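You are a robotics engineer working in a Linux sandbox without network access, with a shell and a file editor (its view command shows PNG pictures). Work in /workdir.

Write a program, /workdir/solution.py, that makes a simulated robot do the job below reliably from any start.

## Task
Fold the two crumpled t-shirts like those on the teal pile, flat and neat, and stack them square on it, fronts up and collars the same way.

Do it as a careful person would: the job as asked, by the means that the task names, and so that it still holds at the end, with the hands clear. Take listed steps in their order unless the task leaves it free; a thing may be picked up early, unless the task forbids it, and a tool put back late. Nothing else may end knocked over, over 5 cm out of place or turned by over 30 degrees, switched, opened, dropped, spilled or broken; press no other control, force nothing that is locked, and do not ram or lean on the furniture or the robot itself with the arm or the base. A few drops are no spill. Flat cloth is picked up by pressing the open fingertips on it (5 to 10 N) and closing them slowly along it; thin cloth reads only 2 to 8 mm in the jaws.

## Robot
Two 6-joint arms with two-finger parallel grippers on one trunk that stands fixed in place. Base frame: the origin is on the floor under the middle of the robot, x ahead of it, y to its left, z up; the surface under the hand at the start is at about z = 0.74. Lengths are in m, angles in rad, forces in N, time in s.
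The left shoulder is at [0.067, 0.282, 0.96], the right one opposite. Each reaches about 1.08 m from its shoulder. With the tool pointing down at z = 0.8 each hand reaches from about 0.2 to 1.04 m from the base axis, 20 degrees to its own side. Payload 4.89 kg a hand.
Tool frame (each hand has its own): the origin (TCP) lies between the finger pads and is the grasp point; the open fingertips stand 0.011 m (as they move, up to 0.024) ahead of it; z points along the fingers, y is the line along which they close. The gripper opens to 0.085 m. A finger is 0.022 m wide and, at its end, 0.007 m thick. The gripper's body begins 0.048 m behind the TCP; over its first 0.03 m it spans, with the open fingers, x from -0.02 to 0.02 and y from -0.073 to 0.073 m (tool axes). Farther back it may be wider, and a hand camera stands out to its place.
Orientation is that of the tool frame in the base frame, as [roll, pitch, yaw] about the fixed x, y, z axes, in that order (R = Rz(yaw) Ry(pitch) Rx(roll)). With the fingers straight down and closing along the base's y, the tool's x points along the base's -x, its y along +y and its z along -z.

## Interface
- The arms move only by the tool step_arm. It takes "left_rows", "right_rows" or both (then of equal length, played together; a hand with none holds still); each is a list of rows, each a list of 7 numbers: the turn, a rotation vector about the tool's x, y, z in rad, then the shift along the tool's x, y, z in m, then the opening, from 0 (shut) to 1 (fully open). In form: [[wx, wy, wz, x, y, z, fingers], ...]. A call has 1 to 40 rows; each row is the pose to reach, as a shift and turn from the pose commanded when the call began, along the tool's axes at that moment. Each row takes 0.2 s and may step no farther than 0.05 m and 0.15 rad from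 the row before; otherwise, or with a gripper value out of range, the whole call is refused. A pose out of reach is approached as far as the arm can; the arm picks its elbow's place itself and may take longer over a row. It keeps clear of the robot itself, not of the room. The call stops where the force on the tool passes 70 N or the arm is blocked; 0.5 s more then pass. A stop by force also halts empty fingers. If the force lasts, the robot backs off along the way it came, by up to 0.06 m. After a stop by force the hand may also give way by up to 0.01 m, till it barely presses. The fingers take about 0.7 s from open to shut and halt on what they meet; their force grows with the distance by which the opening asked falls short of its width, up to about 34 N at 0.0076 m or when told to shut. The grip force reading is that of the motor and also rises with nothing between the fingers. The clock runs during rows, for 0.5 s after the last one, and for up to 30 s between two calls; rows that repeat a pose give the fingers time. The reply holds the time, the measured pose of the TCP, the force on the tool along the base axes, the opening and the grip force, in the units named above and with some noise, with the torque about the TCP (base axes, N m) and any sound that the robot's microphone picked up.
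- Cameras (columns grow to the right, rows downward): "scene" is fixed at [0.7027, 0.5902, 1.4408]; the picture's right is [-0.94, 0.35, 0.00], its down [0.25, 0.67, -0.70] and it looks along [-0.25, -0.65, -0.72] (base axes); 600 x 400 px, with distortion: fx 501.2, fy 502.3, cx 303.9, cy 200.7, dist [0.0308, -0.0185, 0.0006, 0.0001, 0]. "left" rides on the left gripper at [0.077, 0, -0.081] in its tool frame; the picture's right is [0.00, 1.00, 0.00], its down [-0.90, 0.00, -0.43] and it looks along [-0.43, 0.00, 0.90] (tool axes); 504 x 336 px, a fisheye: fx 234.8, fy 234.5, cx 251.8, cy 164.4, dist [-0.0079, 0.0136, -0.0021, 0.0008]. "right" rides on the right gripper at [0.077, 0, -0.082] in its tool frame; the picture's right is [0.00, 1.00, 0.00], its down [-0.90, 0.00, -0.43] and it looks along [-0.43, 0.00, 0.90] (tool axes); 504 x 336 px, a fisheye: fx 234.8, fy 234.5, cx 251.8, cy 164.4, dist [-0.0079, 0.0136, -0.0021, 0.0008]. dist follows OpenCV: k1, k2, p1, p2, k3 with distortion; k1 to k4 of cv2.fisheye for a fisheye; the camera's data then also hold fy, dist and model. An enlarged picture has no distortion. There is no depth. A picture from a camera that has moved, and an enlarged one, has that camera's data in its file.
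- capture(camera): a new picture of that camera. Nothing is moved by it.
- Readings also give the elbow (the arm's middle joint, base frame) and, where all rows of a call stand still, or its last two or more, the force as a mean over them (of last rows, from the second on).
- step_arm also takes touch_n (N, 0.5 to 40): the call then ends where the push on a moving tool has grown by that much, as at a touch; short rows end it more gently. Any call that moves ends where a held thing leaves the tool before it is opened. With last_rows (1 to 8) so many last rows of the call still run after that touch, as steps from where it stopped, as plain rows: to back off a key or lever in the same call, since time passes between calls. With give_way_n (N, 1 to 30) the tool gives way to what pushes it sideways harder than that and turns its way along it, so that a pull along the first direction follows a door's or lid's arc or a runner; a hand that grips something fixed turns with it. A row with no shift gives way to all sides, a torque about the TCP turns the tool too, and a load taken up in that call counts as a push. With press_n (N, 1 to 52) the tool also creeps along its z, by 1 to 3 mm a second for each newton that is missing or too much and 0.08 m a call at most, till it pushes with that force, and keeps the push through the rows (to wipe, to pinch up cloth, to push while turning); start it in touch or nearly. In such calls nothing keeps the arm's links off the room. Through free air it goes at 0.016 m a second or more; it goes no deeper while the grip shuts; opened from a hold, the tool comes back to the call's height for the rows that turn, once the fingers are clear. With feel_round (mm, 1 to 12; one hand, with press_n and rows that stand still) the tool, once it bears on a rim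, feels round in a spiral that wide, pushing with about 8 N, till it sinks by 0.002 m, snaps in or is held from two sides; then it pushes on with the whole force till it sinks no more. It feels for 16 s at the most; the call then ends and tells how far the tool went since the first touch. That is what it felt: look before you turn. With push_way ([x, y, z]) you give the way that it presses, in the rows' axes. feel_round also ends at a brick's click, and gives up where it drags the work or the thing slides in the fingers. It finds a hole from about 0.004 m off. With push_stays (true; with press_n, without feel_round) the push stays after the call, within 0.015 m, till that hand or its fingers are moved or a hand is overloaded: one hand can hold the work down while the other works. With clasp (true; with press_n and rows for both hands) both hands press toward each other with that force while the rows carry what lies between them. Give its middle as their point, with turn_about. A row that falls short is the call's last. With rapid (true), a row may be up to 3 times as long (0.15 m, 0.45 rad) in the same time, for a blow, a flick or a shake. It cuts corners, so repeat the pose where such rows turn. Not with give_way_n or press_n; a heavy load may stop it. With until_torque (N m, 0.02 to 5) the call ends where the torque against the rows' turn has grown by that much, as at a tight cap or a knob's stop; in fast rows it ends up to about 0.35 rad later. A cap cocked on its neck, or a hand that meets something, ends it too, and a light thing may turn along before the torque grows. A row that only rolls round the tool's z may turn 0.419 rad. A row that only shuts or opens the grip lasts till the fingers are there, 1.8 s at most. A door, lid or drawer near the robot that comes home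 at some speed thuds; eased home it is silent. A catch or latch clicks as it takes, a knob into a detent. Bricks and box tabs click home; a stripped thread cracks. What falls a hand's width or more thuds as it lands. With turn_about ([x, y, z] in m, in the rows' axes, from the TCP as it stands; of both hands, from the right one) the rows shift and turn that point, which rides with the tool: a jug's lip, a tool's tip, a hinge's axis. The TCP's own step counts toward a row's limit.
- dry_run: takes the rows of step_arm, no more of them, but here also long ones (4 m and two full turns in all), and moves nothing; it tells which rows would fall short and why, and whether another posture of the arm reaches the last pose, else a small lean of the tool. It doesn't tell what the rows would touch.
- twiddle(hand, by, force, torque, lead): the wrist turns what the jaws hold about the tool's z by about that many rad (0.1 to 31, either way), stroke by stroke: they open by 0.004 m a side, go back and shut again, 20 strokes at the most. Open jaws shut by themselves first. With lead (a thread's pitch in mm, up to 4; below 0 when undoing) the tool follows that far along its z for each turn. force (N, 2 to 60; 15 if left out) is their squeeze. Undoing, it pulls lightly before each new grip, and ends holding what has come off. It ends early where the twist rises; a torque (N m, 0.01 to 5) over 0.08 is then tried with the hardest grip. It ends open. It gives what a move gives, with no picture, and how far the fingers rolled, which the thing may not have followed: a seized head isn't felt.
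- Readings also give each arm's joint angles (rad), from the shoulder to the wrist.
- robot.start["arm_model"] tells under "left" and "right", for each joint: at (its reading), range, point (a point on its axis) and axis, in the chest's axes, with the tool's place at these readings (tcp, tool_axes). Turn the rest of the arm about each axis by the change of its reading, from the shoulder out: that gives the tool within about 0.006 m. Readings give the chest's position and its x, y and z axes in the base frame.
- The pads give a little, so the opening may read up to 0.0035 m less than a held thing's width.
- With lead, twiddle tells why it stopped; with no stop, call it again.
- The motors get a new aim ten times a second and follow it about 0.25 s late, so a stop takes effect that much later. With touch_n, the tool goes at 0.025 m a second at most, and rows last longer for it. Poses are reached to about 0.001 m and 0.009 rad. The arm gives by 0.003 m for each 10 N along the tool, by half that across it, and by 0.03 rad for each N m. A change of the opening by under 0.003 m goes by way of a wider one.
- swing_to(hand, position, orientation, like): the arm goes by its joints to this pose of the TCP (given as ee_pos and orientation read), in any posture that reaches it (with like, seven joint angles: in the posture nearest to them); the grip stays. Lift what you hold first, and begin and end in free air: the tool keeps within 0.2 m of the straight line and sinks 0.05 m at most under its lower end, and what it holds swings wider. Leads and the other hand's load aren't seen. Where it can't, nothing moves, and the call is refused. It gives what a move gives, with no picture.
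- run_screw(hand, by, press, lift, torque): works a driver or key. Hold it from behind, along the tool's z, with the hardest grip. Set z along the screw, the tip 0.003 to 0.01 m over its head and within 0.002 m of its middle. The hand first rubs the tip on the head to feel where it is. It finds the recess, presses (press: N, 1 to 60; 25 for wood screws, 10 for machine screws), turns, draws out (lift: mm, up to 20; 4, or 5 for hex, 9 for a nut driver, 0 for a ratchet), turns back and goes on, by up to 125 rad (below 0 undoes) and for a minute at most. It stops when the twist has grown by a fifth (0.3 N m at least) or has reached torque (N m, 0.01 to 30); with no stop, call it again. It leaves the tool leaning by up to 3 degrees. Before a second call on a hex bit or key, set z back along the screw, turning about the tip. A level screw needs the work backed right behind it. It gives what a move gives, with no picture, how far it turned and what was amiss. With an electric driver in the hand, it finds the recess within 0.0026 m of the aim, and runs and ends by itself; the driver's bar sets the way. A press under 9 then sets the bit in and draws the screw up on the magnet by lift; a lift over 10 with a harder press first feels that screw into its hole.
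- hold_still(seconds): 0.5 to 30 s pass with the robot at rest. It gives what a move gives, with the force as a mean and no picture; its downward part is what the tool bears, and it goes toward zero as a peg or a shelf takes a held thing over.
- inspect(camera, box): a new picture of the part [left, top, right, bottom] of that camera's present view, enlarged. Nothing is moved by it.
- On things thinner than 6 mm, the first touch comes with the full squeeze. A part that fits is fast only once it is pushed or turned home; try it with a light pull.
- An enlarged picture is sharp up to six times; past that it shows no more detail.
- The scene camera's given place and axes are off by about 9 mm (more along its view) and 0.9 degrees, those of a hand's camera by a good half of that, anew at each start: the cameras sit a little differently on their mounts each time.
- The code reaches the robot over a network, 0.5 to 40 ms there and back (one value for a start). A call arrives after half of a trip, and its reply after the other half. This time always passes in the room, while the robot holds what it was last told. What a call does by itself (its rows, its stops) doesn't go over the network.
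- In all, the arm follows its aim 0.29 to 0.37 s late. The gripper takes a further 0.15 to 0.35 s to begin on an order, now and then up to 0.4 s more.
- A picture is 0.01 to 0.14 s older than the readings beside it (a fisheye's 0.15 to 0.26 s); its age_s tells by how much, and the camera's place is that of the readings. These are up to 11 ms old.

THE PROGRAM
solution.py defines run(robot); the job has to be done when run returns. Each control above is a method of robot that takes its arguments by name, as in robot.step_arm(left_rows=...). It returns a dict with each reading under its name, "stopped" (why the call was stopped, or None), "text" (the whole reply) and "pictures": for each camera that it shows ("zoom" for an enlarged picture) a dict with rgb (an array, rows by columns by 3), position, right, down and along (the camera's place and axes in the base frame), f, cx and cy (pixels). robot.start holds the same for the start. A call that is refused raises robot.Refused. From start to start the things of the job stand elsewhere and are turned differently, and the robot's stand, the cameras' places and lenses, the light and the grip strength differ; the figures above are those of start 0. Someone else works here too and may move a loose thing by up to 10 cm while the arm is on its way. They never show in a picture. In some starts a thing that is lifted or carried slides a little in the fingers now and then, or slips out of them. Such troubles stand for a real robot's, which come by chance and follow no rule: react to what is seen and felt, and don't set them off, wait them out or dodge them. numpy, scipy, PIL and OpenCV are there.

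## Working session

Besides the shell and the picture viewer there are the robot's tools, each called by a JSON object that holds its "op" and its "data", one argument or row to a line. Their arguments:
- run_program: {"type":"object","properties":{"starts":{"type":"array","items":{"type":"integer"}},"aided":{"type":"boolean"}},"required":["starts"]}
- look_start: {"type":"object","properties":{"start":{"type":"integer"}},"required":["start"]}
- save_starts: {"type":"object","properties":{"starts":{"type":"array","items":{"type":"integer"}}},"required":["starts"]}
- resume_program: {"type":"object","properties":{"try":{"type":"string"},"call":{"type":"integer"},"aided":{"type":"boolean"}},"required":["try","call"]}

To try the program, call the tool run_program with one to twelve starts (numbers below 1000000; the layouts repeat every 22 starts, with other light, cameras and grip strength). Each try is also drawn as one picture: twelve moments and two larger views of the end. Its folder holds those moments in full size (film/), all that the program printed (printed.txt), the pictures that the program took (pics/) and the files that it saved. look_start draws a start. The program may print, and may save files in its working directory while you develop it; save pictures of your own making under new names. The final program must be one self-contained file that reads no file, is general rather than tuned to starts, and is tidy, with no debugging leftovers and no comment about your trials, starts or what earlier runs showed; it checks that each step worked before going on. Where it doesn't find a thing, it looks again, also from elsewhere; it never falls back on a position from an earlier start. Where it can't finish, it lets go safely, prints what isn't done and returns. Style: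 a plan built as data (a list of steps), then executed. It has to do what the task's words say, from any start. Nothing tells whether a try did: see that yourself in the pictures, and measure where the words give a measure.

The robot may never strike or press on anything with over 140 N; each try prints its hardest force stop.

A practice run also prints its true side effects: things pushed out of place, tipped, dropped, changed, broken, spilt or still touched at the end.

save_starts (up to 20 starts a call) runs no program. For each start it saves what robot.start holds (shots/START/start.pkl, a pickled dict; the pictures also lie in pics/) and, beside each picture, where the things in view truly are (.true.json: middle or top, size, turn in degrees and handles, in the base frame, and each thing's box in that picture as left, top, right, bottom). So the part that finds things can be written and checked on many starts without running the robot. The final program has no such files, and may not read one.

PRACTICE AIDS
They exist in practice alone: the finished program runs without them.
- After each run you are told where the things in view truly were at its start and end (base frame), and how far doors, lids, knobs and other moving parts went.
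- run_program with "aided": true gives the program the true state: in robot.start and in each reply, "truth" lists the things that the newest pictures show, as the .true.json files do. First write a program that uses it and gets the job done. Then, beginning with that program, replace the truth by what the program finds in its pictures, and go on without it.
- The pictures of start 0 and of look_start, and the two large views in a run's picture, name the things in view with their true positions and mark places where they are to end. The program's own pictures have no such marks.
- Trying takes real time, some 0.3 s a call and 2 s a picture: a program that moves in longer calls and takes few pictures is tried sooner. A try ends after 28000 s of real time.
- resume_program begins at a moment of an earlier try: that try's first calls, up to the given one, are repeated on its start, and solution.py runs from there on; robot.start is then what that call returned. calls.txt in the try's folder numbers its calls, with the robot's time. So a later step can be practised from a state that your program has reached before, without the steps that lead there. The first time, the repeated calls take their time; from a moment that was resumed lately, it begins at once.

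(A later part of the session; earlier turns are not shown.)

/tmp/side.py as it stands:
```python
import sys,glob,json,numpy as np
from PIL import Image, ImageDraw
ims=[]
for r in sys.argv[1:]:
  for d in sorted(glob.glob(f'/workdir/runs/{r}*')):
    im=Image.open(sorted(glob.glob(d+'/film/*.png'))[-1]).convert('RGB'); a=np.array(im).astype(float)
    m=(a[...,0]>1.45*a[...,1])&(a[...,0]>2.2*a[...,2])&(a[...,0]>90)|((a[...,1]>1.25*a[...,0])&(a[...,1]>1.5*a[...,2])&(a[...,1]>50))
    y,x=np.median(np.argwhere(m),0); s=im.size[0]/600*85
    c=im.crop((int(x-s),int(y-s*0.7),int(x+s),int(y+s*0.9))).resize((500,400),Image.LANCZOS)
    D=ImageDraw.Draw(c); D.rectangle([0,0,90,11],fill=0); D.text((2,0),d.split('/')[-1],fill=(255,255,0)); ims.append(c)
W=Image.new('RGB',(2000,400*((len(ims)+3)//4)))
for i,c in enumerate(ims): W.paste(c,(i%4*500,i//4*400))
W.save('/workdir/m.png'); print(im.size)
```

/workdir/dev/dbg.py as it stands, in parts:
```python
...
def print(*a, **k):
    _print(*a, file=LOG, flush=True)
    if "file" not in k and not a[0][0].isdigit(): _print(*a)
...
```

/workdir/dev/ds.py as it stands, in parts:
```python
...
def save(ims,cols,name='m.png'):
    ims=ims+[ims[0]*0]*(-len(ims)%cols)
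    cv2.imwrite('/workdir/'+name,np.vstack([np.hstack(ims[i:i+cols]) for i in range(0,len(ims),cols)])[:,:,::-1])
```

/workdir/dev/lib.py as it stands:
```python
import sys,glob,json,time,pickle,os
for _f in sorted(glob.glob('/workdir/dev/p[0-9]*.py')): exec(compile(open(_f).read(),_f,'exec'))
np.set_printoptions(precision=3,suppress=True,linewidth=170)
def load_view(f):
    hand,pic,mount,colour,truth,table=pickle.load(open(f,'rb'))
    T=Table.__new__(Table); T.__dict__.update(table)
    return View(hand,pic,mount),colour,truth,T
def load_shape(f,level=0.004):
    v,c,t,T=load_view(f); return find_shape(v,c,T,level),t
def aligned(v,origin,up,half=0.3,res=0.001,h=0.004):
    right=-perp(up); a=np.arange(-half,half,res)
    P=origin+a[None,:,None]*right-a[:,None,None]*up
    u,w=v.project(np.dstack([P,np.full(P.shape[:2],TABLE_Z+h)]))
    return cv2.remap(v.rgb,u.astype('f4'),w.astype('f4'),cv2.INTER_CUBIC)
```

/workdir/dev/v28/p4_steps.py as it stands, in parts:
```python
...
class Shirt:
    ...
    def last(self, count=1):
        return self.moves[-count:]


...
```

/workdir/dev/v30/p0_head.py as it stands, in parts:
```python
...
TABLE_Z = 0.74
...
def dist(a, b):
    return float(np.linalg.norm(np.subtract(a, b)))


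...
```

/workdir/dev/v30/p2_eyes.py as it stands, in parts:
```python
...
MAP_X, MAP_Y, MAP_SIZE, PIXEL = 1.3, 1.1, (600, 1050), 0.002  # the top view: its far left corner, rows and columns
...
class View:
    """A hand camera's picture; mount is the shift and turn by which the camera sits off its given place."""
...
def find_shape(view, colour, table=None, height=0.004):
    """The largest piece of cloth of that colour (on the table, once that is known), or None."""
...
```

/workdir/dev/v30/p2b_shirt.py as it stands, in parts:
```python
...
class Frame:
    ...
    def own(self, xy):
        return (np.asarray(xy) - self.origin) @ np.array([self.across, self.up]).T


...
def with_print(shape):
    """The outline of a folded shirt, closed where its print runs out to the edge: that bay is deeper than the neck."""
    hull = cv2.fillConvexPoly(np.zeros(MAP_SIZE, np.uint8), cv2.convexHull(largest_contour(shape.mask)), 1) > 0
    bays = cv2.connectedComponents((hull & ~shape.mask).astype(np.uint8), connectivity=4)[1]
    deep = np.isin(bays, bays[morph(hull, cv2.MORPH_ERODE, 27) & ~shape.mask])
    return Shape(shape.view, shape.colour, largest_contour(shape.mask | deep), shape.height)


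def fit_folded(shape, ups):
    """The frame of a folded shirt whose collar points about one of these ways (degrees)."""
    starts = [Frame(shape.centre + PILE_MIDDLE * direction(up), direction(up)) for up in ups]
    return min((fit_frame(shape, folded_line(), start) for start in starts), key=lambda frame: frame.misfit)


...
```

View /workdir/m.png

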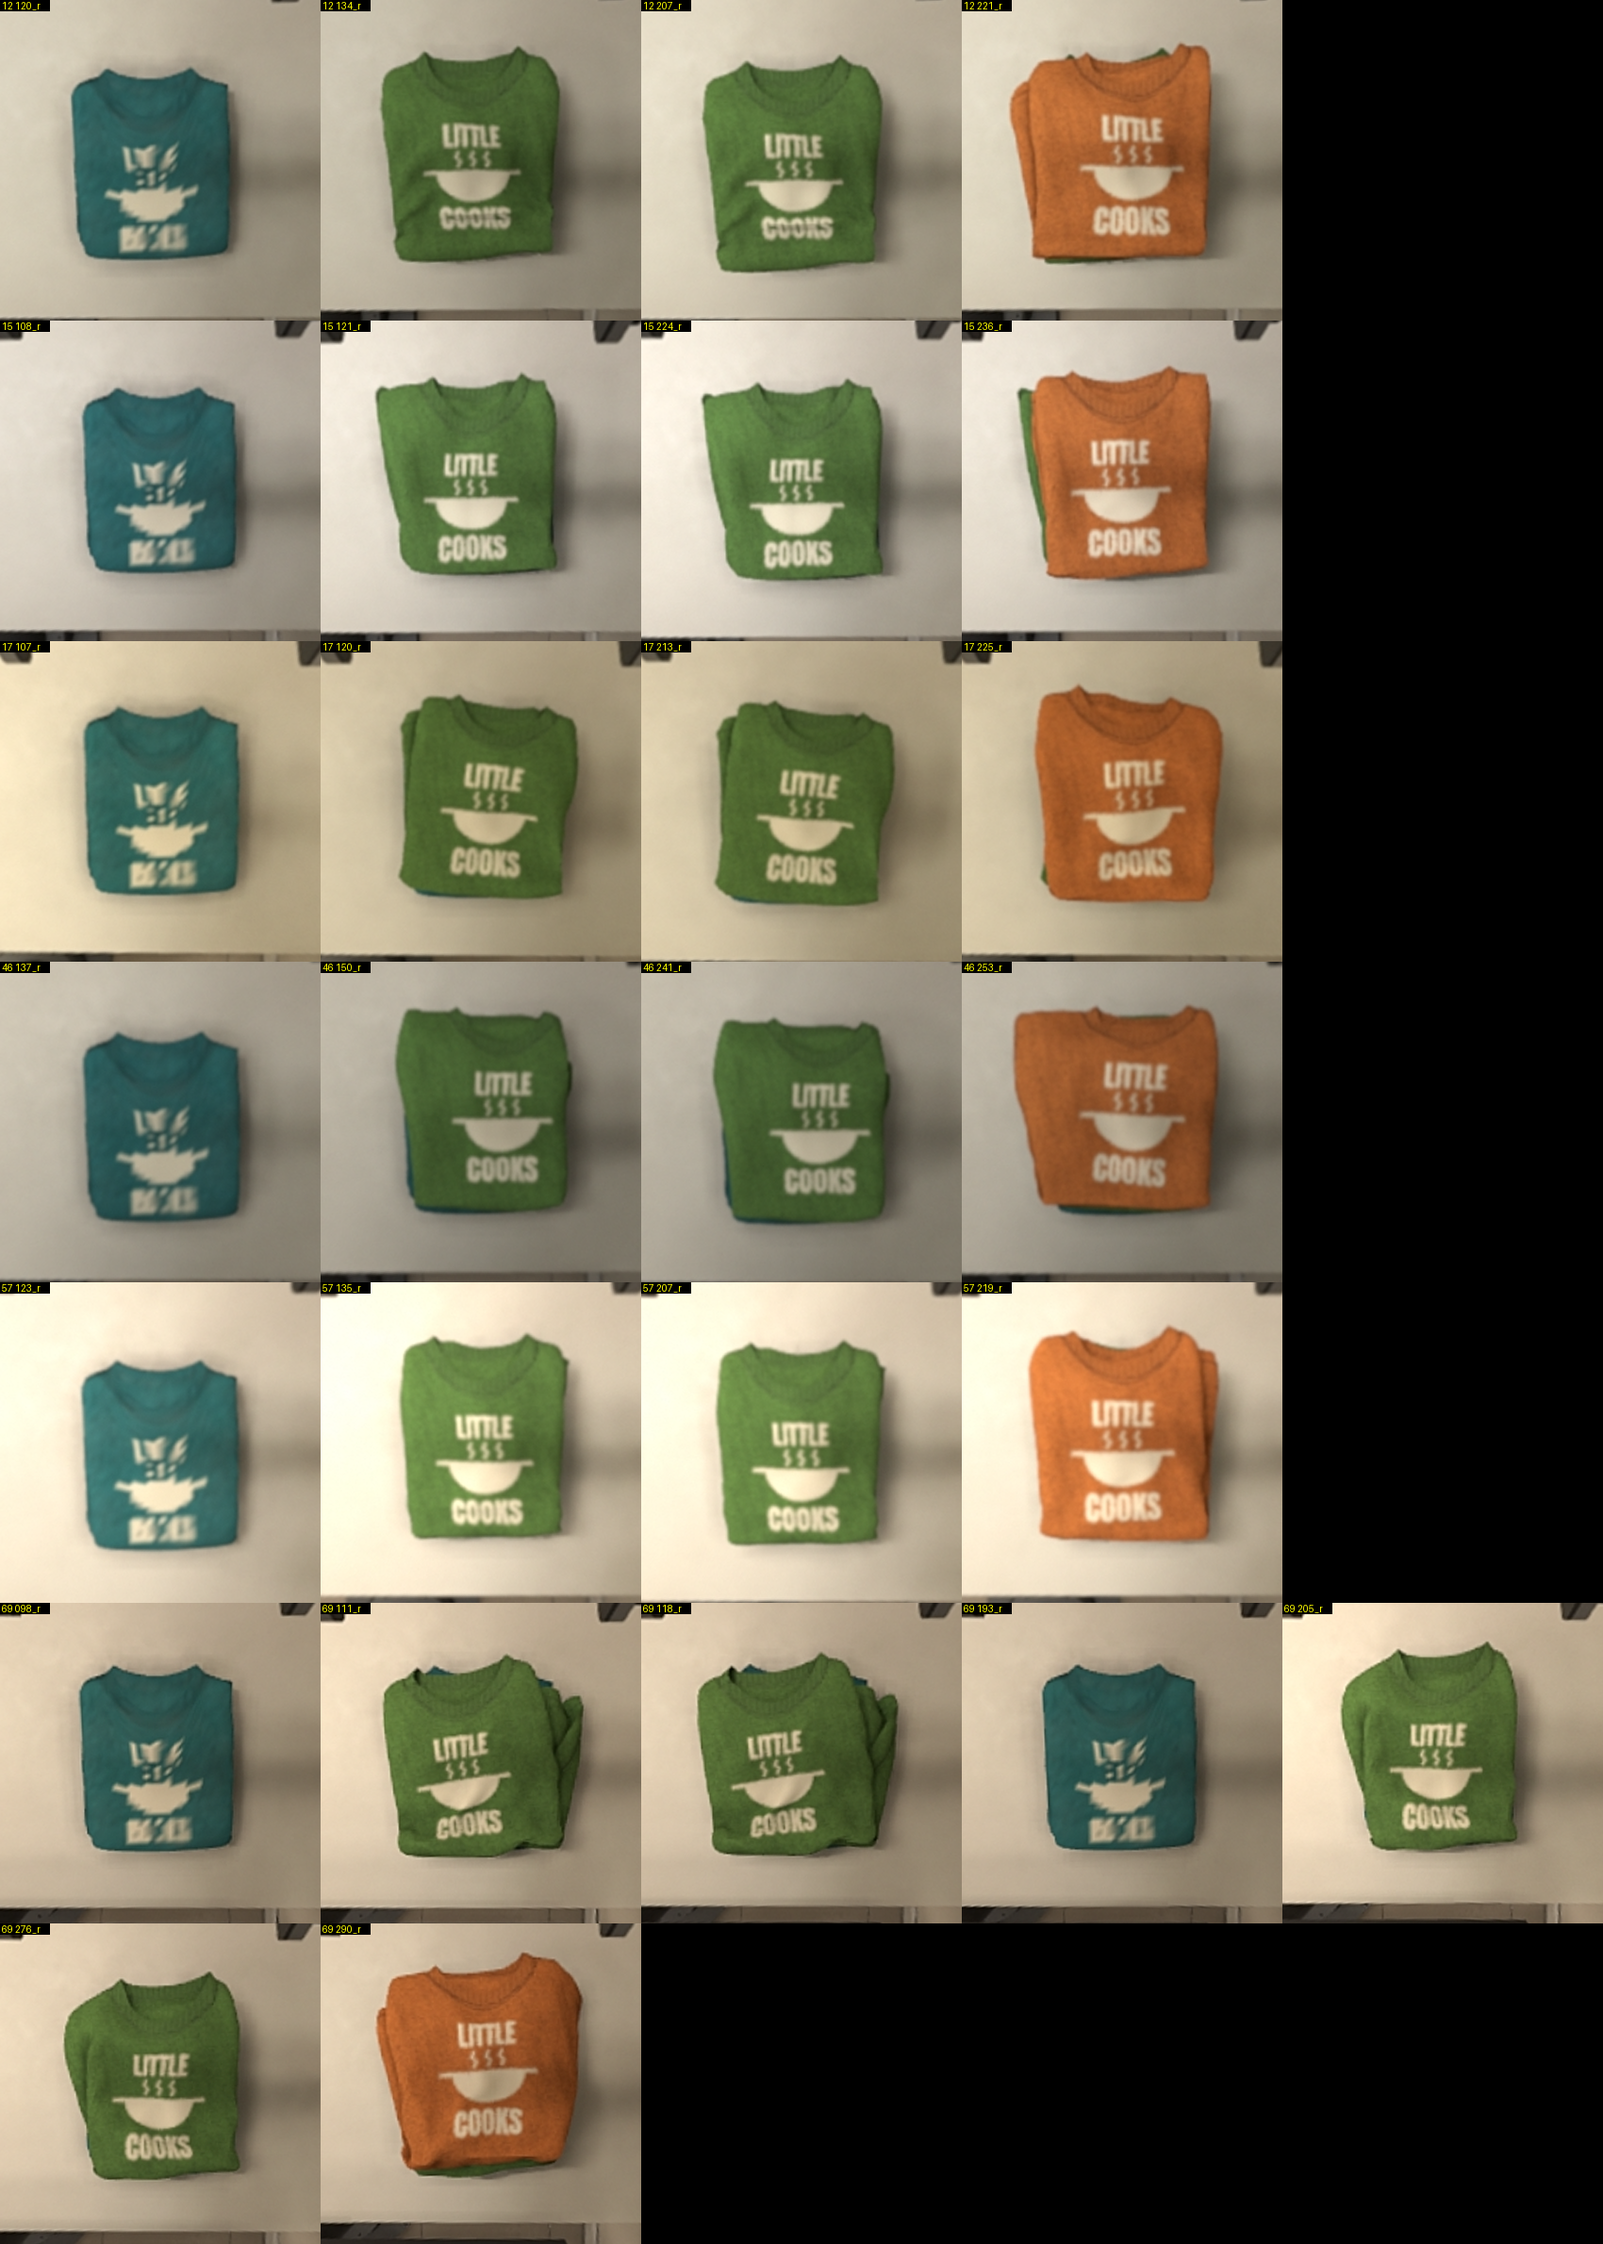

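View /workdir/runs/031_start69/film.png

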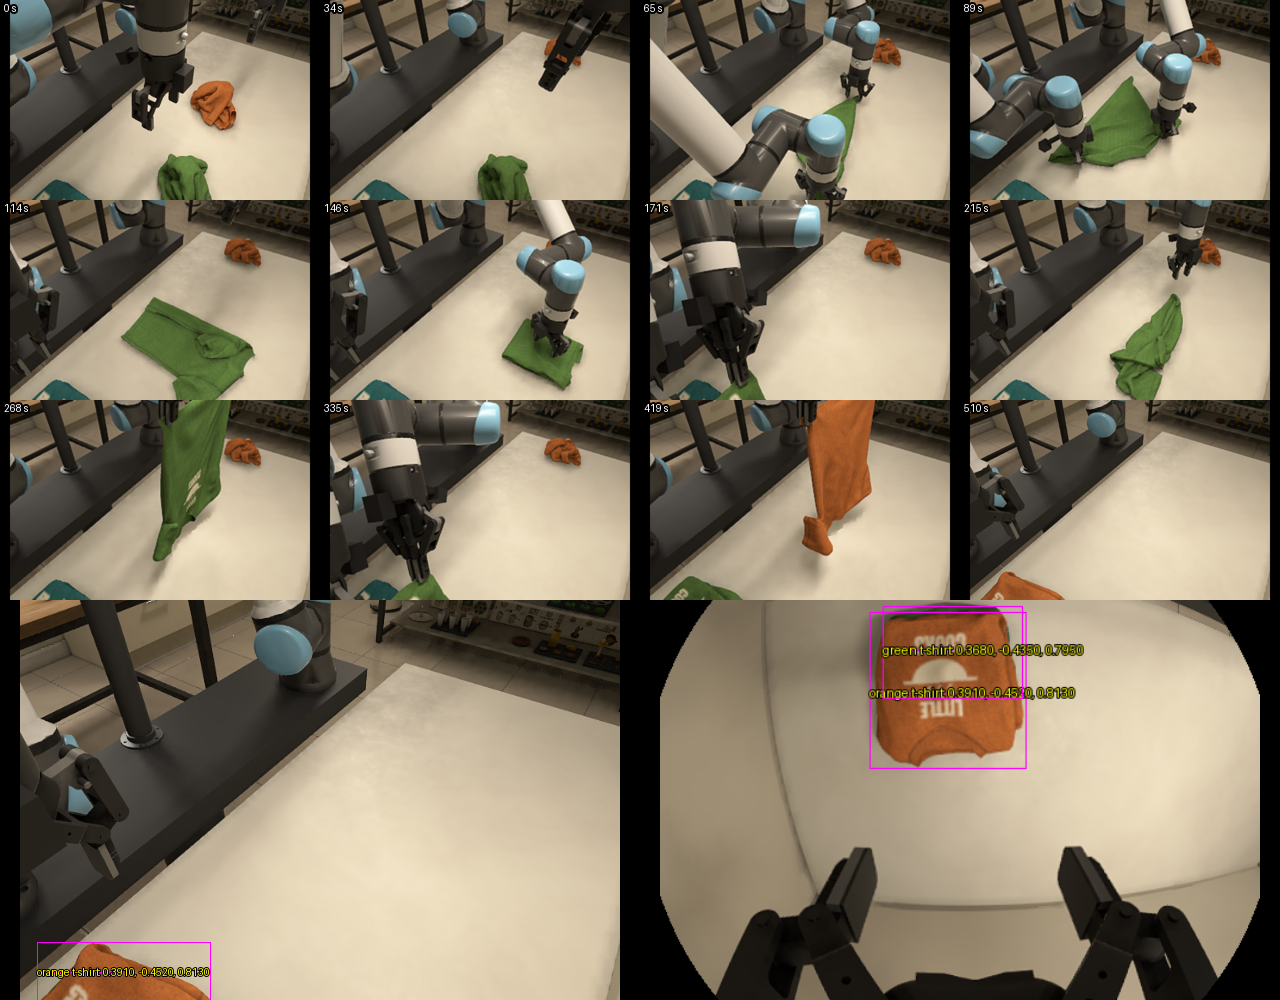

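```bash
cd /workdir && sed -i 's/^    y,x=np.median/    if m.sum()<50: print("no pile in view",d); continue\n    y,x=np.median/' /tmp/side.py && python3 /tmp/side.py 030 031
```

```text
no pile in view /workdir/runs/030_start49
(640, 400)
```

View /workdir/m.png

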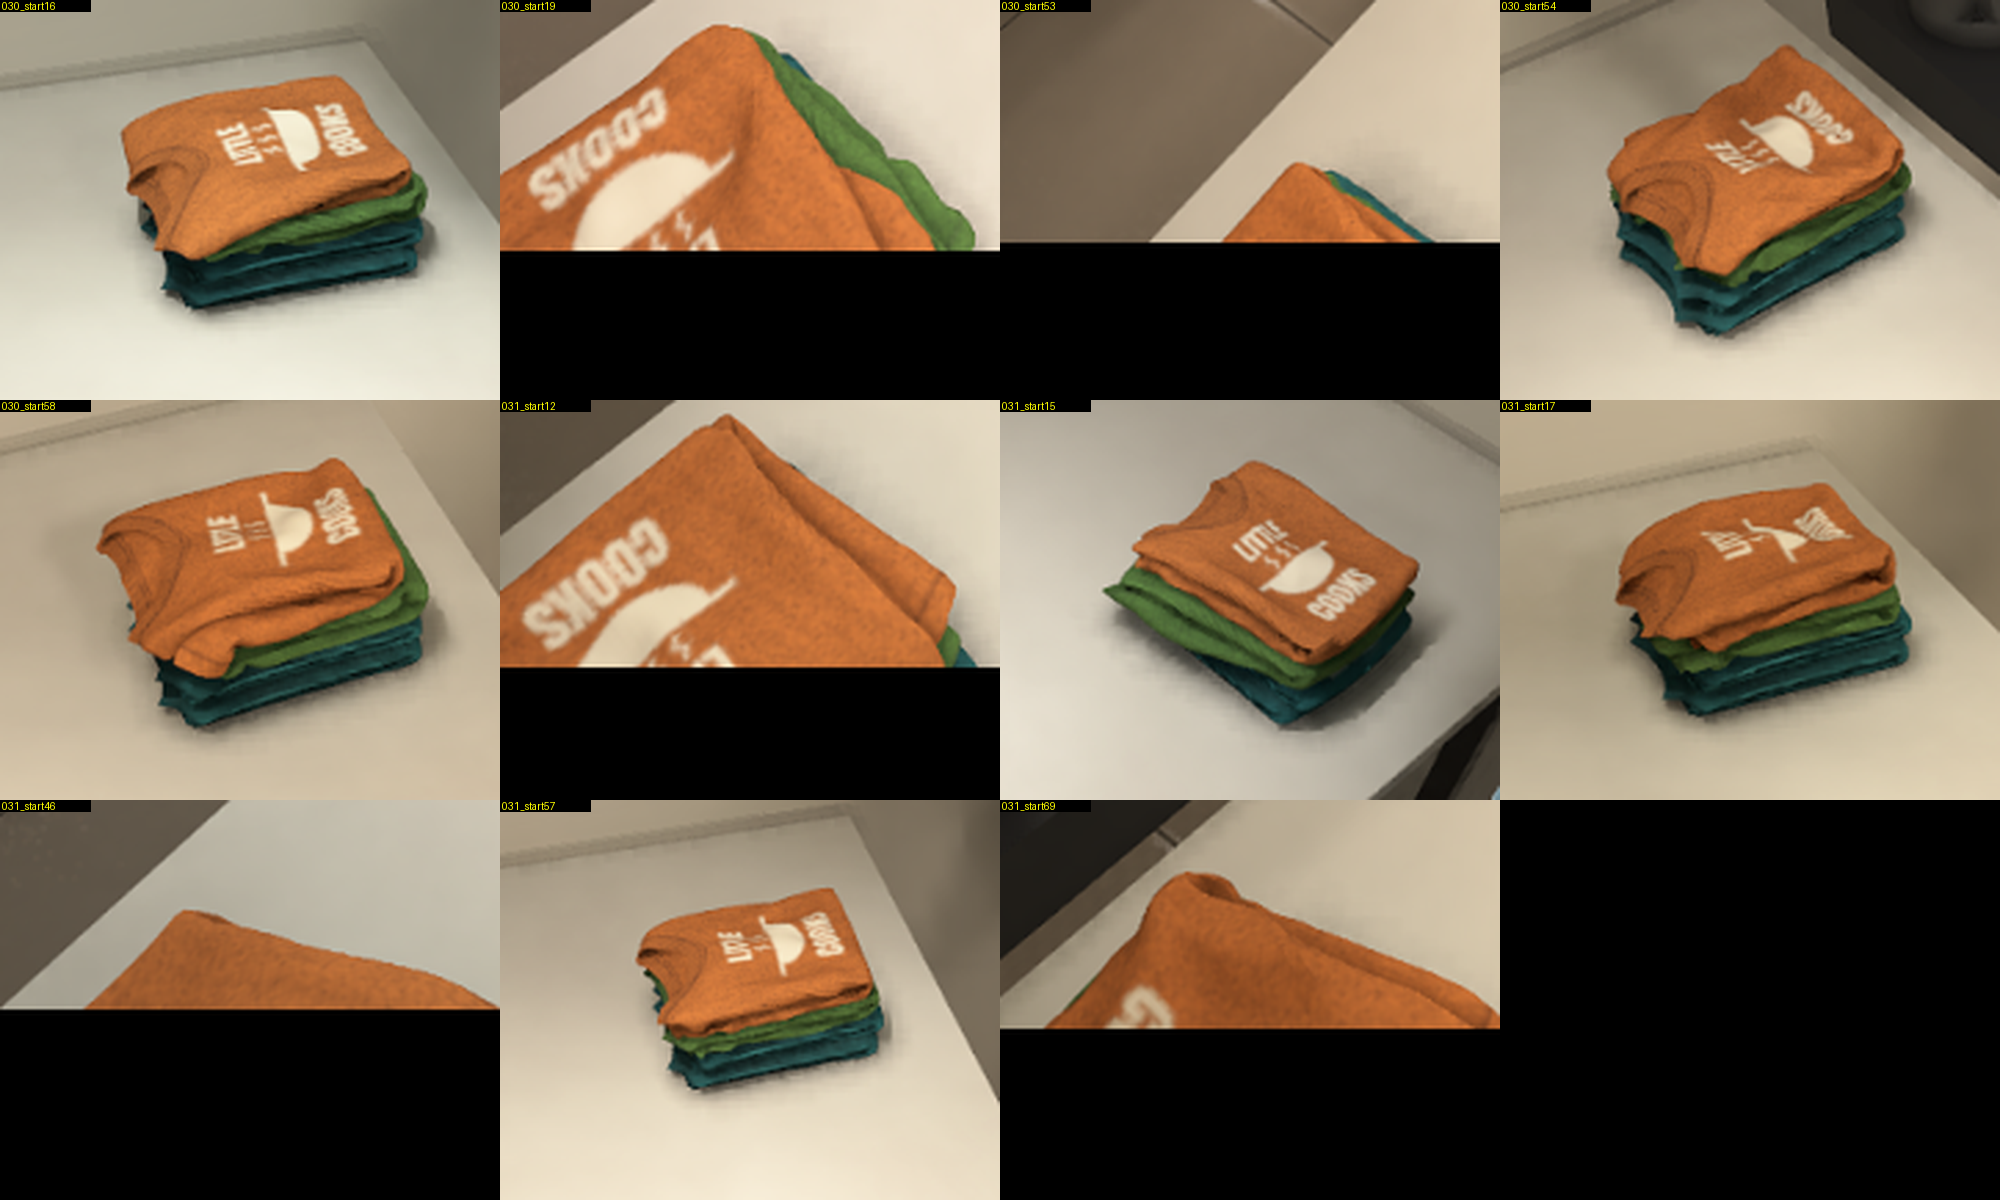

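```bash
cd /workdir && cat dev/flaps.py && cat dev/stk.py | head -60 && cat dev/dbg.py && ls runs | tr '\n' ' '
```

```text
import sys,glob,re,ast,numpy as np
for d in sorted(glob.glob(f'runs/{sys.argv[1]}*')):
    last=None; route=''
    for l in open(d+'/log.txt'):
        m=re.search(r'\] look o(\d+) (green|orange).*open (\S+) top (\S+) (\[\[.*\]\]) (\[.*\])',l)
        if m: last=m
        if '] route' in l: route=ast.literal_eval(re.search(r'route (\[[^\]]*\])',l)[1]).index(True)
        m=re.search(r'\] (package|stack) \[\s*(\S+)\s+(\S+)\s*\] (\S+) (\S+)',l)
        if m and last:
            o=np.array([float(m[2]),float(m[3])]); a=np.radians(float(m[4])); up=np.array([np.cos(a),np.sin(a)]); ac=np.array([-up[1],up[0]])
            f=lambda q:(np.round([(q[:2]-o)@ac*1000,(q[:2]-o)@up*1000,(q[2]-.74)*1000]).astype(int).tolist())
            print(d[5:],last[1],m[1][:5],'r%s'%route if m[1]=='stack' else '  ','open',last[3],'top',last[4],'hem',*[f(np.array(q)) for q in ast.literal_eval(last[5])[:2]],'sl',*[f(np.array(q)) for q in ast.literal_eval(last[5])[2:]],'neck',f(np.array(ast.literal_eval(last[6]))),m[5])
# stk.py RUN : package, pile and stack views, one row a try
import sys; exec(open('/workdir/dev/ds.py').read())
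rows=[]; px=330
for d in sorted(glob.glob(f'/workdir/runs/{sys.argv[1]}*')):
    L=open(d+'/log.txt').read().split('\n'); last=None; ims=[]; seq=[]
    for l in L:
        m=re.search(r'\] look o(\d+)',l)
        if m: last=m[1]
        if re.search(r'\] package ',l): pk=last
        if re.search(r'\] stack ',l): seq+=[(pk,0.014),(last,0.06+0.024*(len(seq)>0))]
    for n,h in seq:
        v,col,t,T=load_view(f'{d}/v{n}.pkl'); s=find_shape(v,col,T,h)
        im=aligned(v,s.centre,X,0.165,0.001,h)[:px,:px].copy(); im=np.clip(im*(215/np.percentile(im,80)),0,255).astype('u1')
        cv2.putText(im,d[14:]+' v'+n,(2,11),0,0.4,(0,0,0),1); ims.append(im)
    rows+=(ims+[np.zeros((px,px,3),'u1')]*4)[:4]
save(rows,4) if len(rows)<=12 else save([r for k in range(0,len(rows)//4) for r in rows[4*k:4*k+4]],4*(2 if len(rows)>12 else 1))
import time, pickle, sys
T0 = time.time()
class Spy:
    def __init__(self, robot):
        self.__dict__.update(_r=robot, start=robot.start, Refused=robot.Refused, truth={}, calls=0)
    def __getattr__(self, k):
        f = getattr(self._r, k)
        def g(**kw):
            r = f(**kw); self.calls += 1
            if r.get("stopped") and "changed by" not in r["stopped"]: print(f"[c{self.calls} {r['time']:.0f}s/0] STOP", r["stopped"][:200], r["left_ee_pos"], r["right_ee_pos"], file=LOG)
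            if k == "dry_run" and "every" not in r["text"]: print(f"[c{self.calls} 0s/0] dry", r["text"][:200], file=LOG)
            if r.get("truth"): self.truth = {t["name"].split()[0]: t for t in r["truth"]}
            return r
        return g
CLOSE = ()
LOG = open("log.txt", "w")
_print = print
def print(*a, **k):
    _print(*a, file=LOG, flush=True)
    if "file" not in k and not a[0][0].isdigit(): _print(*a)
def dbg_note(self, what, *details):
    a = self.arms; head = f"[c{self.robot.calls} {a.reading['time']:.0f}s/{time.time()-T0:.0f}] {what}"
    if what == "move": self.tag = details[0]
    if what == "see":
        shirt, s, hem, collar = details
        print(head, "collar", collar and round(collar.misfit, 4), "hem", hem and (round(hem.misfit, 4), [round(sleeve_cover(s, hem, k), 2) for k in (1, -1)], round(heading(hem.up)), collar and hem.own(collar.origin).round(3).tolist(), bool(front_up(s, hem))), file=LOG)
    elif what in ("body", "package", "stack"):
        s, f = details; self.tag = ""
        e = lambda p, w: f.own(edge_along(s, f.world(p), w[0] * f.across + w[1] * f.up)).round(3).tolist()
        print(head, f.origin.round(3), round(heading(f.up), 1), round(f.misfit, 4), "low", [e((u, -0.15), (0, -1))[1] for u in (-0.07, 0, 0.07)],
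              "sides", [[e((0, v), (k, 0))[0] for v in ((-0.05, -0.125, -0.2, -0.3, -0.4) if what == "body" else (-0.05, -0.12, -0.19))] for k in (1, -1)],
              "top", [e((u, -0.1), (0, 1))[1] for u in (-0.08, -0.049, 0, 0.049, 0.08)], file=LOG)
        if what == "stack": dbg_note(self, "scene", "stack")
    elif what == "look":
        s = details[0]; dbg_note.n = getattr(dbg_note, "n", 0) + 1
        im = s.view.from_above(s.view.rgb, s.height).copy()
        pickle.dump({k: v for k, v in vars(self).items() if k in ("mounts", "middle", "places")} | {"table": vars(self.table), "angles": a.angles, "pile": [self.pile.origin, self.pile.up]}, open(f"c{dbg_note.n:02d}.pkl", "wb"))
        pickle.dump((s.view.hand, s.view.picture, self.mounts[s.view.hand], s.colour, self.robot.truth.get(s.colour), vars(self.table)), open(f"v{dbg_note.n:02d}.pkl", "wb"))
        im[np.rint(to_map(s.outline)[:, 1]).astype(int), np.rint(to_map(s.outline)[:, 0]).astype(int)] = (255, 0, 255)
        t = self.robot.truth.get(s.colour); txt = ""
        if t and "neck" in t:
            for lab, q in zip(["h0", "h1", "s0", "s1", "n"], t["own_corners"] + [t["neck"]]):
                u = tuple(int(v) for v in to_map(q[:2])); cv2.circle(im, u, 2, (0, 0, 255), -1); cv2.putText(im, lab, (u[0] + 4, u[1]), 0, 0.5, (0, 0, 160), 1)
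            txt = f"open {t['lies_open']} top {t['top_z']}"
        u = np.clip(to_map(s.centre).astype(int), 160, (MAP_SIZE[1] - 160, MAP_SIZE[0] - 160))
        im = im[u[1] - 150:u[1] + 150, u[0] - 160:u[0] + 160].copy()
        cv2.putText(im, f"c{self.robot.calls} {getattr(self, 'tag', '')} {txt}", (2, 295), 0, 0.55, (200, 0, 0), 1)
        cv2.imwrite(f"o{dbg_note.n:02d}.png", im[:, :, ::-1])
        print(head, f"o{dbg_note.n:02d}", s.colour, s.centre.round(3), f"area {s.area:.4f} len {dist(*s.ends()):.3f}", s.whole, txt, t and t.get("own_corners"), t and t.get("neck"), file=LOG)
    else:
        r = a.reading
        if what == "scene":
            dbg_note.k = getattr(dbg_note, "k", 0) + 1
            im = self.robot.capture(camera="scene")["pictures"]["scene"]["rgb"].copy()
            cv2.putText(im, f"c{self.robot.calls} {details}", (2, 390), 0, 0.6, (255, 0, 0), 2)
            cv2.imwrite(f"k{dbg_note.k:02d}.png", im[:, :, ::-1])
        print(head, *details, (r["stopped"] or "")[:70], *[f"|{h[0]} {np.round(a.place(h)-(0,0,TABLE_Z),3).tolist()} F{r[h+'_contact_force']} o{r[h+'_opening']}" for h in HANDS], file=LOG)
Cell.note = dbg_note
_run = run
def run(robot): _run(Spy(robot))
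TIME_LIMIT = 430
002_start0 003_start0 004_start0 004_start1 004_start4 005_start0 005_start10 005_start13 005_start14 005_start18 005_start3 005_start5 005_start9 006_start0 006_start1 006_start13 006_start18 006_start2 006_start3 007_start0 007_start1 007_start13 007_start18 007_start2 007_start3 008_start0 008_start1 008_start13 008_start18 008_start2 008_start3 009_start0 010_start0 011_start0 012_start0 013_start0 013_start13 013_start18 013_start3 013_start5 013_start9 014_start10 014_start13 014_start14 014_start18 014_start3 014_start5 015_start14 015_start18 015_start3 015_start5 016_start14 016_start18 016_start3 016_start5 017_start10 017_start13 017_start14 017_start18 017_start3 017_start5 018_start10 018_start13 018_start14 018_start18 018_start3 018_start5 019_start13 019_start14 019_start3 020_start23 020_start25 020_start27 020_start35 020_start36 020_start40 021_start14 022_start27 023_start36 024_start10 024_start13 024_start14 024_start18 024_start3 024_start5 025_start22 025_start24 025_start31 025_start32 025_start47 025_start62 026_start31 026_start36 027_start10 027_start13 027_start14 027_start18 027_start3 027_start5 028_start11 028_start20 028_start21 028_start6 028_start7 028_start8 029_start10 029_start13 029_start14 029_start18 029_start3 029_start5 030_start16 030_start19 030_start49 030_start53 030_start54 030_start58 031_start12 031_start15 031_start17 031_start46 031_start57 031_start69 
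```

```bash
cd /workdir && python3 dev/flaps.py 025 2>&1 | cut -c1-220 | head -70; ls runs/025_start22 | head -20; cat runs/031_start69/printed.txt | head -5
```

```text
025_start22 28 packa    open 0.27 top 0.781 hem [-40, 12, 2] [35, 17, 2] sl [58, -104, 10] [-24, -87, 11] neck [-8, -16, 2] 0.0021
025_start22 30 packa    open 0.27 top 0.781 hem [-41, 11, 2] [34, 16, 2] sl [58, -105, 10] [-25, -89, 11] neck [-9, -17, 2] 0.0021
025_start22 31 stack r0 open 0.28 top 0.819 hem [69, -11, 49] [-106, -20, 53] sl [-65, -82, 54] [32, -82, 63] neck [2, -12, 46] 0.0077
025_start24 14 packa    open 0.27 top 0.773 hem [-9, 15, 2] [36, 15, 2] sl [65, -112, 12] [-59, -101, 12] neck [6, -10, 2] 0.0013
025_start24 16 packa    open 0.27 top 0.773 hem [-8, 15, 2] [37, 16, 2] sl [67, -112, 12] [-58, -101, 12] neck [7, -10, 2] 0.0012
025_start24 17 stack r0 open 0.27 top 0.816 hem [74, -11, 40] [-62, -23, 46] sl [-63, -107, 59] [66, -94, 58] neck [-5, -11, 40] 0.0061
025_start24 35 packa    open 0.28 top 0.777 hem [-38, 12, 2] [27, 16, 2] sl [57, -128, 18] [-17, -96, 9] neck [-5, -12, 2] 0.0018
025_start24 37 packa    open 0.28 top 0.777 hem [-37, 12, 2] [28, 16, 2] sl [58, -128, 18] [-16, -96, 9] neck [-4, -12, 2] 0.0018
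025_start24 38 stack r0 open 0.26 top 0.843 hem [74, -23, 73] [-46, -20, 70] sl [-44, -123, 75] [21, -71, 75] neck [1, -20, 59] 0.0059
025_start31 10 packa    open 0.27 top 0.776 hem [-33, 11, 3] [47, 13, 2] sl [73, -121, 13] [-42, -114, 17] neck [3, -24, 2] 0.001
025_start31 13 packa    open 0.28 top 0.774 hem [-28, 13, 2] [51, 16, 2] sl [77, -120, 12] [-43, -110, 15] neck [8, -23, 2] 0.001
025_start31 14 stack r0 open 0.28 top 0.816 hem [71, -10, 43] [-68, -8, 57] sl [-74, -110, 51] [44, -111, 49] neck [-7, -16, 47] 0.0057
025_start31 29 packa    open 0.27 top 0.775 hem [-39, 16, 2] [28, 15, 5] sl [57, -110, 16] [-70, -106, 15] neck [8, -18, 2] 0.0017
025_start31 32 packa    open 0.26 top 0.776 hem [-36, 18, 2] [30, 19, 5] sl [60, -105, 15] [-67, -104, 14] neck [10, -14, 2] 0.0023
025_start31 33 stack r0 open 0.27 top 0.839 hem [79, -13, 60] [-55, -5, 60] sl [-56, -108, 72] [79, -105, 71] neck [-2, -17, 59] 0.0058
025_start32 11 packa    open 0.28 top 0.775 hem [-28, 18, 8] [40, 16, 2] sl [66, -129, 16] [-61, -114, 19] neck [6, -19, 2] 0.0021
025_start32 13 packa    open 0.27 top 0.773 hem [-31, 19, 8] [39, 17, 2] sl [65, -128, 17] [-65, -112, 18] neck [4, -19, 2] 0.0013
025_start32 14 stack r1 open 0.28 top 0.815 hem [54, -1, 46] [-64, -5, 48] sl [-66, -123, 52] [67, -118, 50] neck [-5, -17, 49] 0.0089
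025_start32 46 packa    open 0.27 top 0.786 hem [-23, 9, 3] [56, 3, 5] sl [-52, -128, 10] [8, -128, 23] neck [14, -16, 2] 0.002
025_start32 48 packa    open 0.27 top 0.786 hem [-24, 9, 3] [55, 4, 5] sl [-52, -129, 10] [8, -128, 23] neck [13, -16, 2] 0.002
025_start32 49 stack r2 open 0.28 top 0.844 hem [68, -18, 62] [-70, -31, 62] sl [49, -110, 89] [0, -109, 67] neck [-2, -14, 53] 0.0067
025_start47 10 packa    open 0.27 top 0.778 hem [-26, 13, 2] [38, 12, 4] sl [61, -119, 21] [-66, -110, 17] neck [-13, -7, 2] 0.0021
025_start47 12 packa    open 0.25 top 0.775 hem [-24, 9, 2] [35, 5, 5] sl [59, -127, 20] [-65, -112, 16] neck [-11, -10, 2] 0.0011
025_start47 13 stack r1 open 0.27 top 0.826 hem [70, -24, 46] [-55, -23, 48] sl [-50, -111, 50] [69, -95, 55] neck [9, -4, 43] 0.0124
025_start47 26 packa    open 0.27 top 0.778 hem [-35, 15, 2] [19, 1, 2] sl [-52, -96, 15] [37, -101, 15] neck [6, -7, 2] 0.0011
025_start47 28 packa    open 0.26 top 0.775 hem [-35, 10, 2] [17, -2, 2] sl [-54, -101, 14] [37, -103, 13] neck [4, -10, 2] 0.0012
025_start47 29 stack r1 open 0.28 top 0.821 hem [48, -19, 47] [-58, -31, 51] sl [55, -81, 59] [-34, -101, 48] neck [-3, -4, 43] 0.004
025_start47 36 packa    open 0.27 top 0.778 hem [-36, 12, 2] [25, 15, 5] sl [-43, -100, 6] [-55, -125, 18] neck [-12, -6, 2] 0.0029
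025_start47 38 packa    open 0.27 top 0.778 hem [-35, 7, 2] [25, 8, 4] sl [-44, -106, 7] [-55, -128, 17] neck [-10, -12, 2] 0.003
025_start47 39 stack r3 open 0.26 top 0.849 hem [37, -27, 71] [-59, -29, 66] sl [35, -85, 91] [52, -128, 70] neck [14, -8, 52] 0.0054
025_start62 12 packa    open 0.26 top 0.778 hem [-31, 9, 2] [27, -9, 6] sl [44, -105, 12] [-56, -115, 20] neck [-8, -16, 3] 0.0023
025_start62 14 packa    open 0.26 top 0.777 hem [-28, 13, 2] [25, -6, 7] sl [42, -104, 13] [-59, -110, 18] neck [-7, -14, 2] 0.0031
025_start62 15 stack r0 open 0.28 top 0.816 hem [82, -18, 44] [-59, -11, 41] sl [-45, -103, 57] [66, -103, 55] neck [1, -12, 45] 0.005
025_start62 23 packa    open 0.29 top 0.777 hem [-50, 14, 2] [26, 3, 2] sl [-1, -78, 18] [24, -131, 23] neck [-5, -15, 2] 0.0041
025_start62 25 packa    open 0.29 top 0.78 hem [-47, 18, 2] [25, 2, 2] sl [8, -76, 12] [22, -130, 17] neck [-5, -12, 2] 0.0039
025_start62 26 stack r0 open 0.28 top 0.841 hem [63, -10, 69] [-64, -28, 69] sl [-2, -71, 76] [-21, -118, 77] neck [6, -13, 57] 0.0068
c01.pkl
c02.pkl
c03.pkl
c04.pkl
c05.pkl
c06.pkl
c07.pkl
c08.pkl
c09.pkl
c10.pkl
c11.pkl
c12.pkl
c13.pkl
c14.pkl
c15.pkl
c16.pkl
c17.pkl
c18.pkl
c19.pkl
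c20.pkl
0 s: find the pile and the shirts
9 s: put the second shirt aside
32 s: lay the first shirt flat
102 s: fold one side of the first shirt
113 s: fold the other side of the first shirt
```

```bash
cd /workdir && cat > /tmp/pre.py <<'EOF'
exec(open('/workdir/dev/lib.py').read())
from PIL import Image, ImageDraw
def load(f):
    j=json.load(open(f[:-4]+'.json')); j['rgb']=np.array(Image.open(f).convert('RGB')); j.setdefault('f',j.get('fx'))
    return View(f.split('_')[-1][:-4],j)
rows=[]
for d,col in (('031_start69','orange'),('031_start46','orange'),('031_start15','green'),('031_start57','green')):
    fs=[f for f in sorted(glob.glob(f'/workdir/runs/{d}/pics/*.png')) if 'scene' not in f][12:]; row=[]
    for f in fs:
        v=load(f); s=find_shape(v,col,None,0.008)
        if s and s.whole and dist(s.centre,v.origin[:2])<0.25: row.append((f,v,s))
    if col=='green':
        k=next(i for i,(f,v,s) in enumerate(row) if s.centre[1]<-0.2 and v.origin[2]-TABLE_Z<0.5 and i>5); row=row[:k+1]
    ims=[]
    for f,v,s in row[-6:]:
        im=Image.fromarray(aligned(v,s.centre,X,0.25,0.5/333,0.008)); D=ImageDraw.Draw(im); D.text((2,0),d[4:]+' '+f.split('/')[-1][:5],fill=0); ims.append(im)
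    rows.append(ims)
W=Image.new('RGB',(334*6,334*len(rows)))
for j,r in enumerate(rows):
    for i,im in enumerate(r): W.paste(im,(i*334,j*334))
W.save('/workdir/m.png')
EOF
python3 /tmp/pre.py; for d in runs/021* runs/023* runs/026_start31 runs/025_start22; do echo $d; grep -o '^\[c[0-9]* [0-9]*s/[1-9][0-9]*\]' $d/log.txt | sed -n '1p;$p' | tr '\n' ' '; echo; done
```

```text
runs/021_start14
[c15 9s/32] [c31 42s/69] 
runs/023_start36
[c2 178s/923] [c28 241s/1211] 
runs/026_start31
[c15 9s/31] [c84 146s/346] 
runs/025_start22
[c15 9s/48] [c242 541s/4069] 
```

View /workdir/m.png

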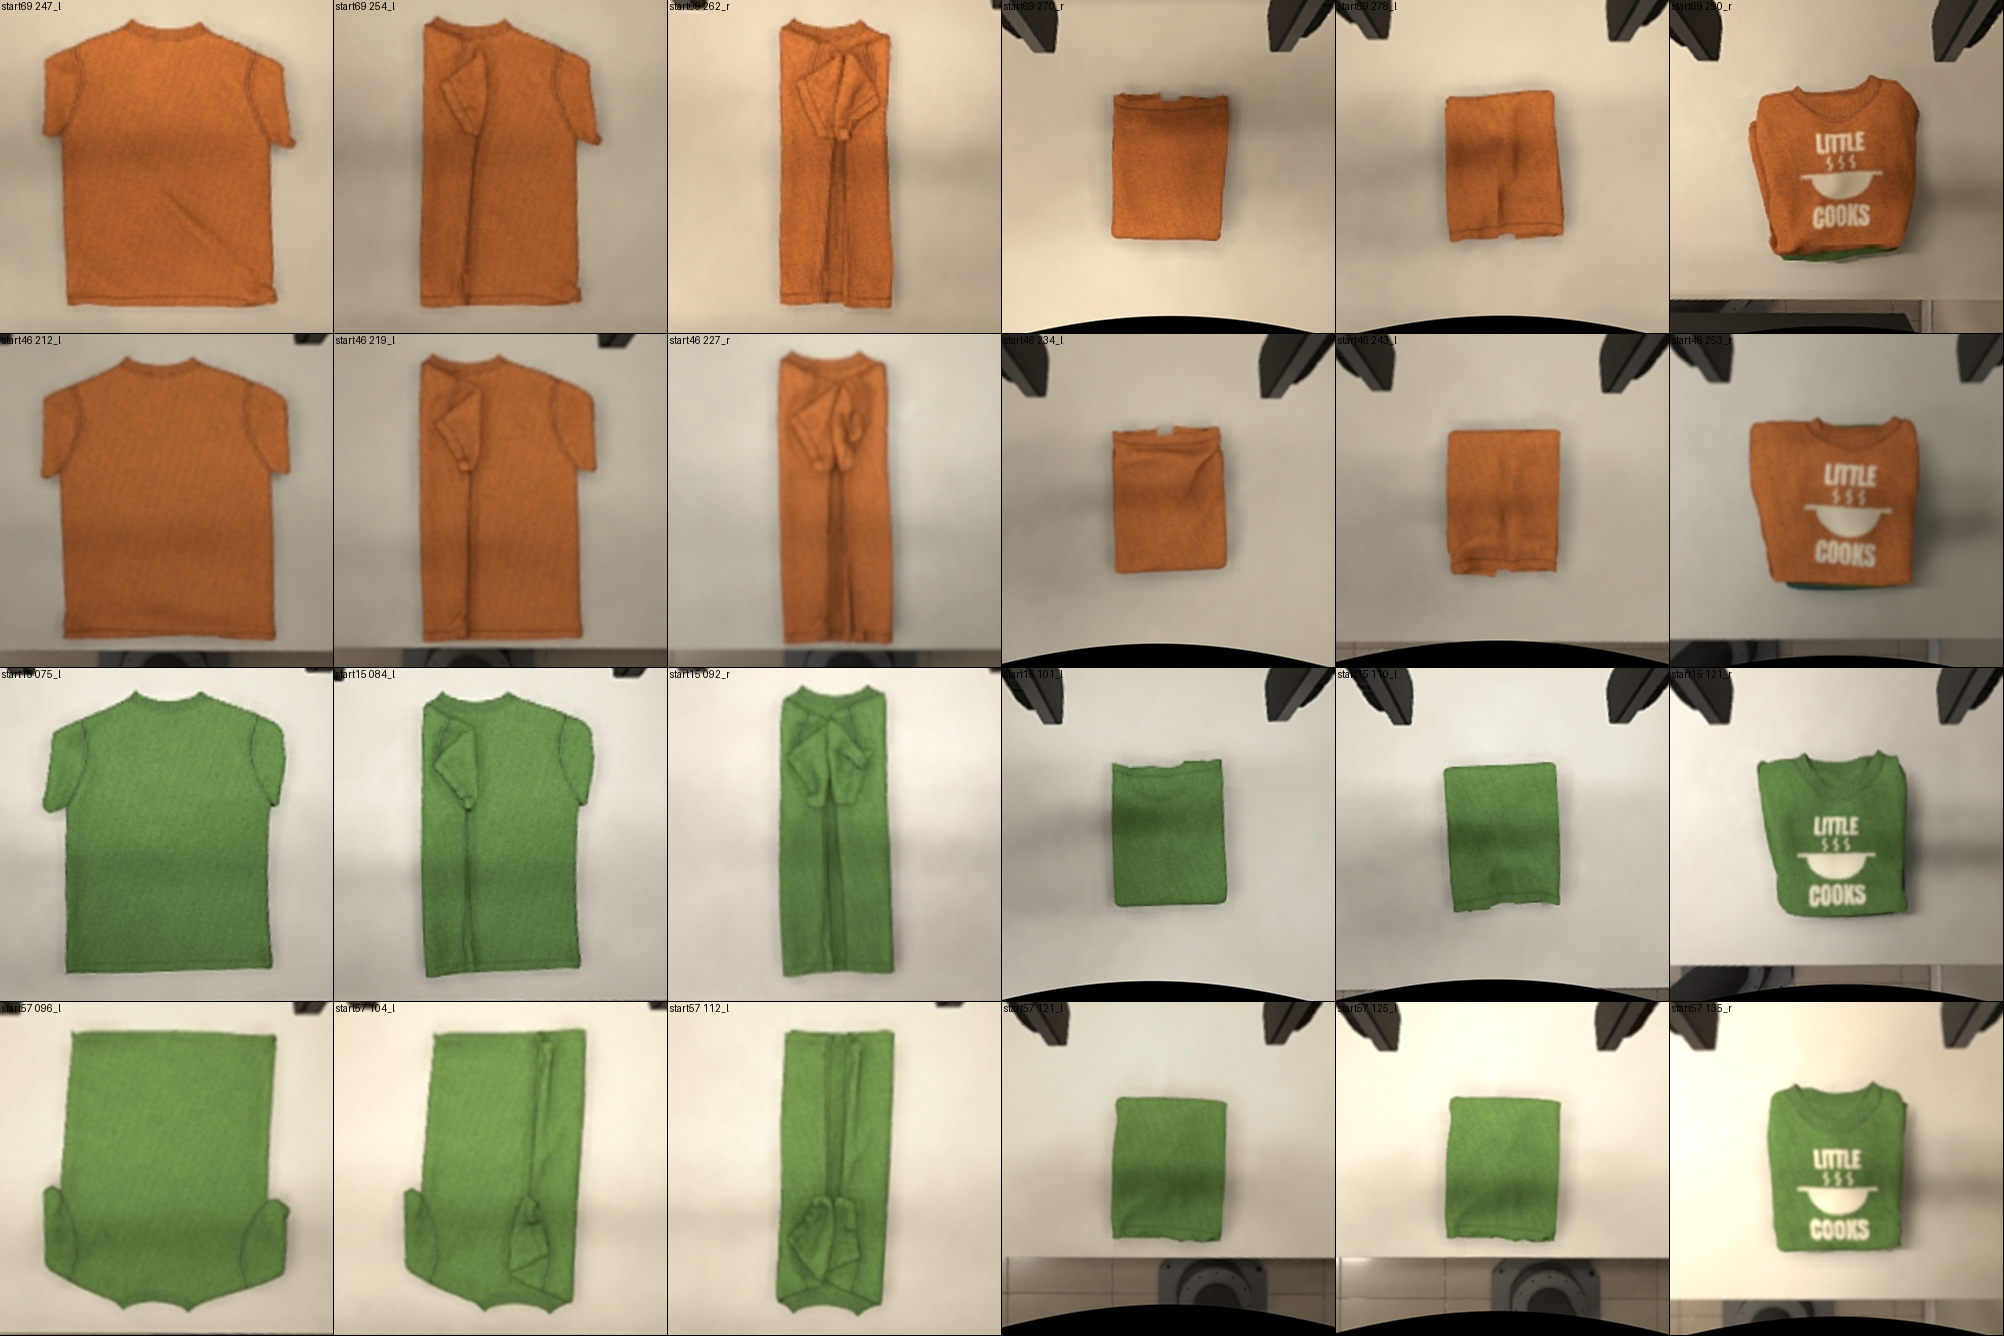

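```bash
cd /workdir && cat > /tmp/w3.py <<'EOF'
exec(open('/workdir/dev/lib.py').read())
from PIL import Image
def load(f):
    j=json.load(open(f[:-4]+'.json')); j['rgb']=np.array(Image.open(f).convert('RGB')); j.setdefault('f',j.get('fx'))
    return View(f.split('_')[-1][:-4],j)
for r in sys.argv[1:]:
  R={'teal':[],'green':[],'orange':[]}
  for d in sorted(glob.glob(f'/workdir/runs/{r}*')):
    fs=[f for f in sorted(glob.glob(d+'/pics/*right.png'))][6:]; last={}
    for f in fs:
        v=load(f)
        if v.origin[2]-TABLE_Z>0.5 or v.origin[1]>-0.15: continue
        for col,h in (('orange',0.078),('green',0.056),('teal',0.034)):
            s=find_shape(v,col,None,h)
            if s and s.area>0.028 and dist(s.centre,v.origin[:2])<0.1: last[col]=with_print(s); break
    for col,s in last.items():
        fr=fit_folded(s,[0]); a,u=fr.own(s.points).T; lo=np.percentile(u,0.5)
        R[col].append([np.ptp(a[np.abs(u-lo-k)<0.004])+PIXEL for k in (0.015,0.05,0.09,0.13,0.17)]+[np.ptp(u),s.area*10])
  for col,x in R.items(): print(r,col,len(x),(1000*np.mean(x,0)).round(),(1000*np.std(x,0)).round())
EOF
python3 /tmp/w3.py 028 030 031; grep -h '\] body' runs/025*/log.txt | sed 's/.*sides//; s/top.*//' | awk 'length>10' | python3 -c "
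import sys,ast,numpy as np
A=np.abs(np.array([ast.literal_eval(l.strip()) for l in sys.stdin])).reshape(-1,5); A=A[A[:,3]<0.12]; print(len(A),A.mean(0).round(4),A.std(0).round(4),A.max(0),A.min(0))"
```

```text
028 teal 6 [167. 175. 178. 179. 178. 218. 363.] [1. 2. 2. 1. 1. 2. 6.]
028 green 6 [181. 182. 192. 200. 205. 224. 402.] [5. 5. 5. 5. 5. 3. 7.]
028 orange 6 [181. 184. 188. 196. 198. 218. 390.] [8. 5. 2. 3. 5. 3. 9.]
030 teal 6 [168. 175. 178. 180. 179. 218. 364.] [ 2.  3.  2.  2.  2.  3. 10.]
030 green 6 [171. 171. 179. 189. 194. 221. 377.] [ 6.  7.  9. 10.  9.  6. 20.]
030 orange 6 [179. 179. 185. 195. 201. 218. 385.] [ 6.  6.  7.  8.  8.  6. 17.]
031 teal 6 [167. 174. 177. 179. 178. 216. 358.] [2. 1. 2. 2. 2. 2. 7.]
031 green 6 [169. 170. 176. 187. 190. 220. 373.] [ 6.  4.  3.  4.  5.  5. 12.]
031 orange 6 [173. 179. 187. 196. 198. 216. 378.] [ 5.  8. 10. 10.  8.  4. 14.]
36 [0.0867 0.0876 0.089  0.0904 0.0897] [0.0043 0.0036 0.0028 0.0024 0.0018] [0.096 0.097 0.096 0.095 0.094] [0.079 0.082 0.083 0.086 0.086]
```

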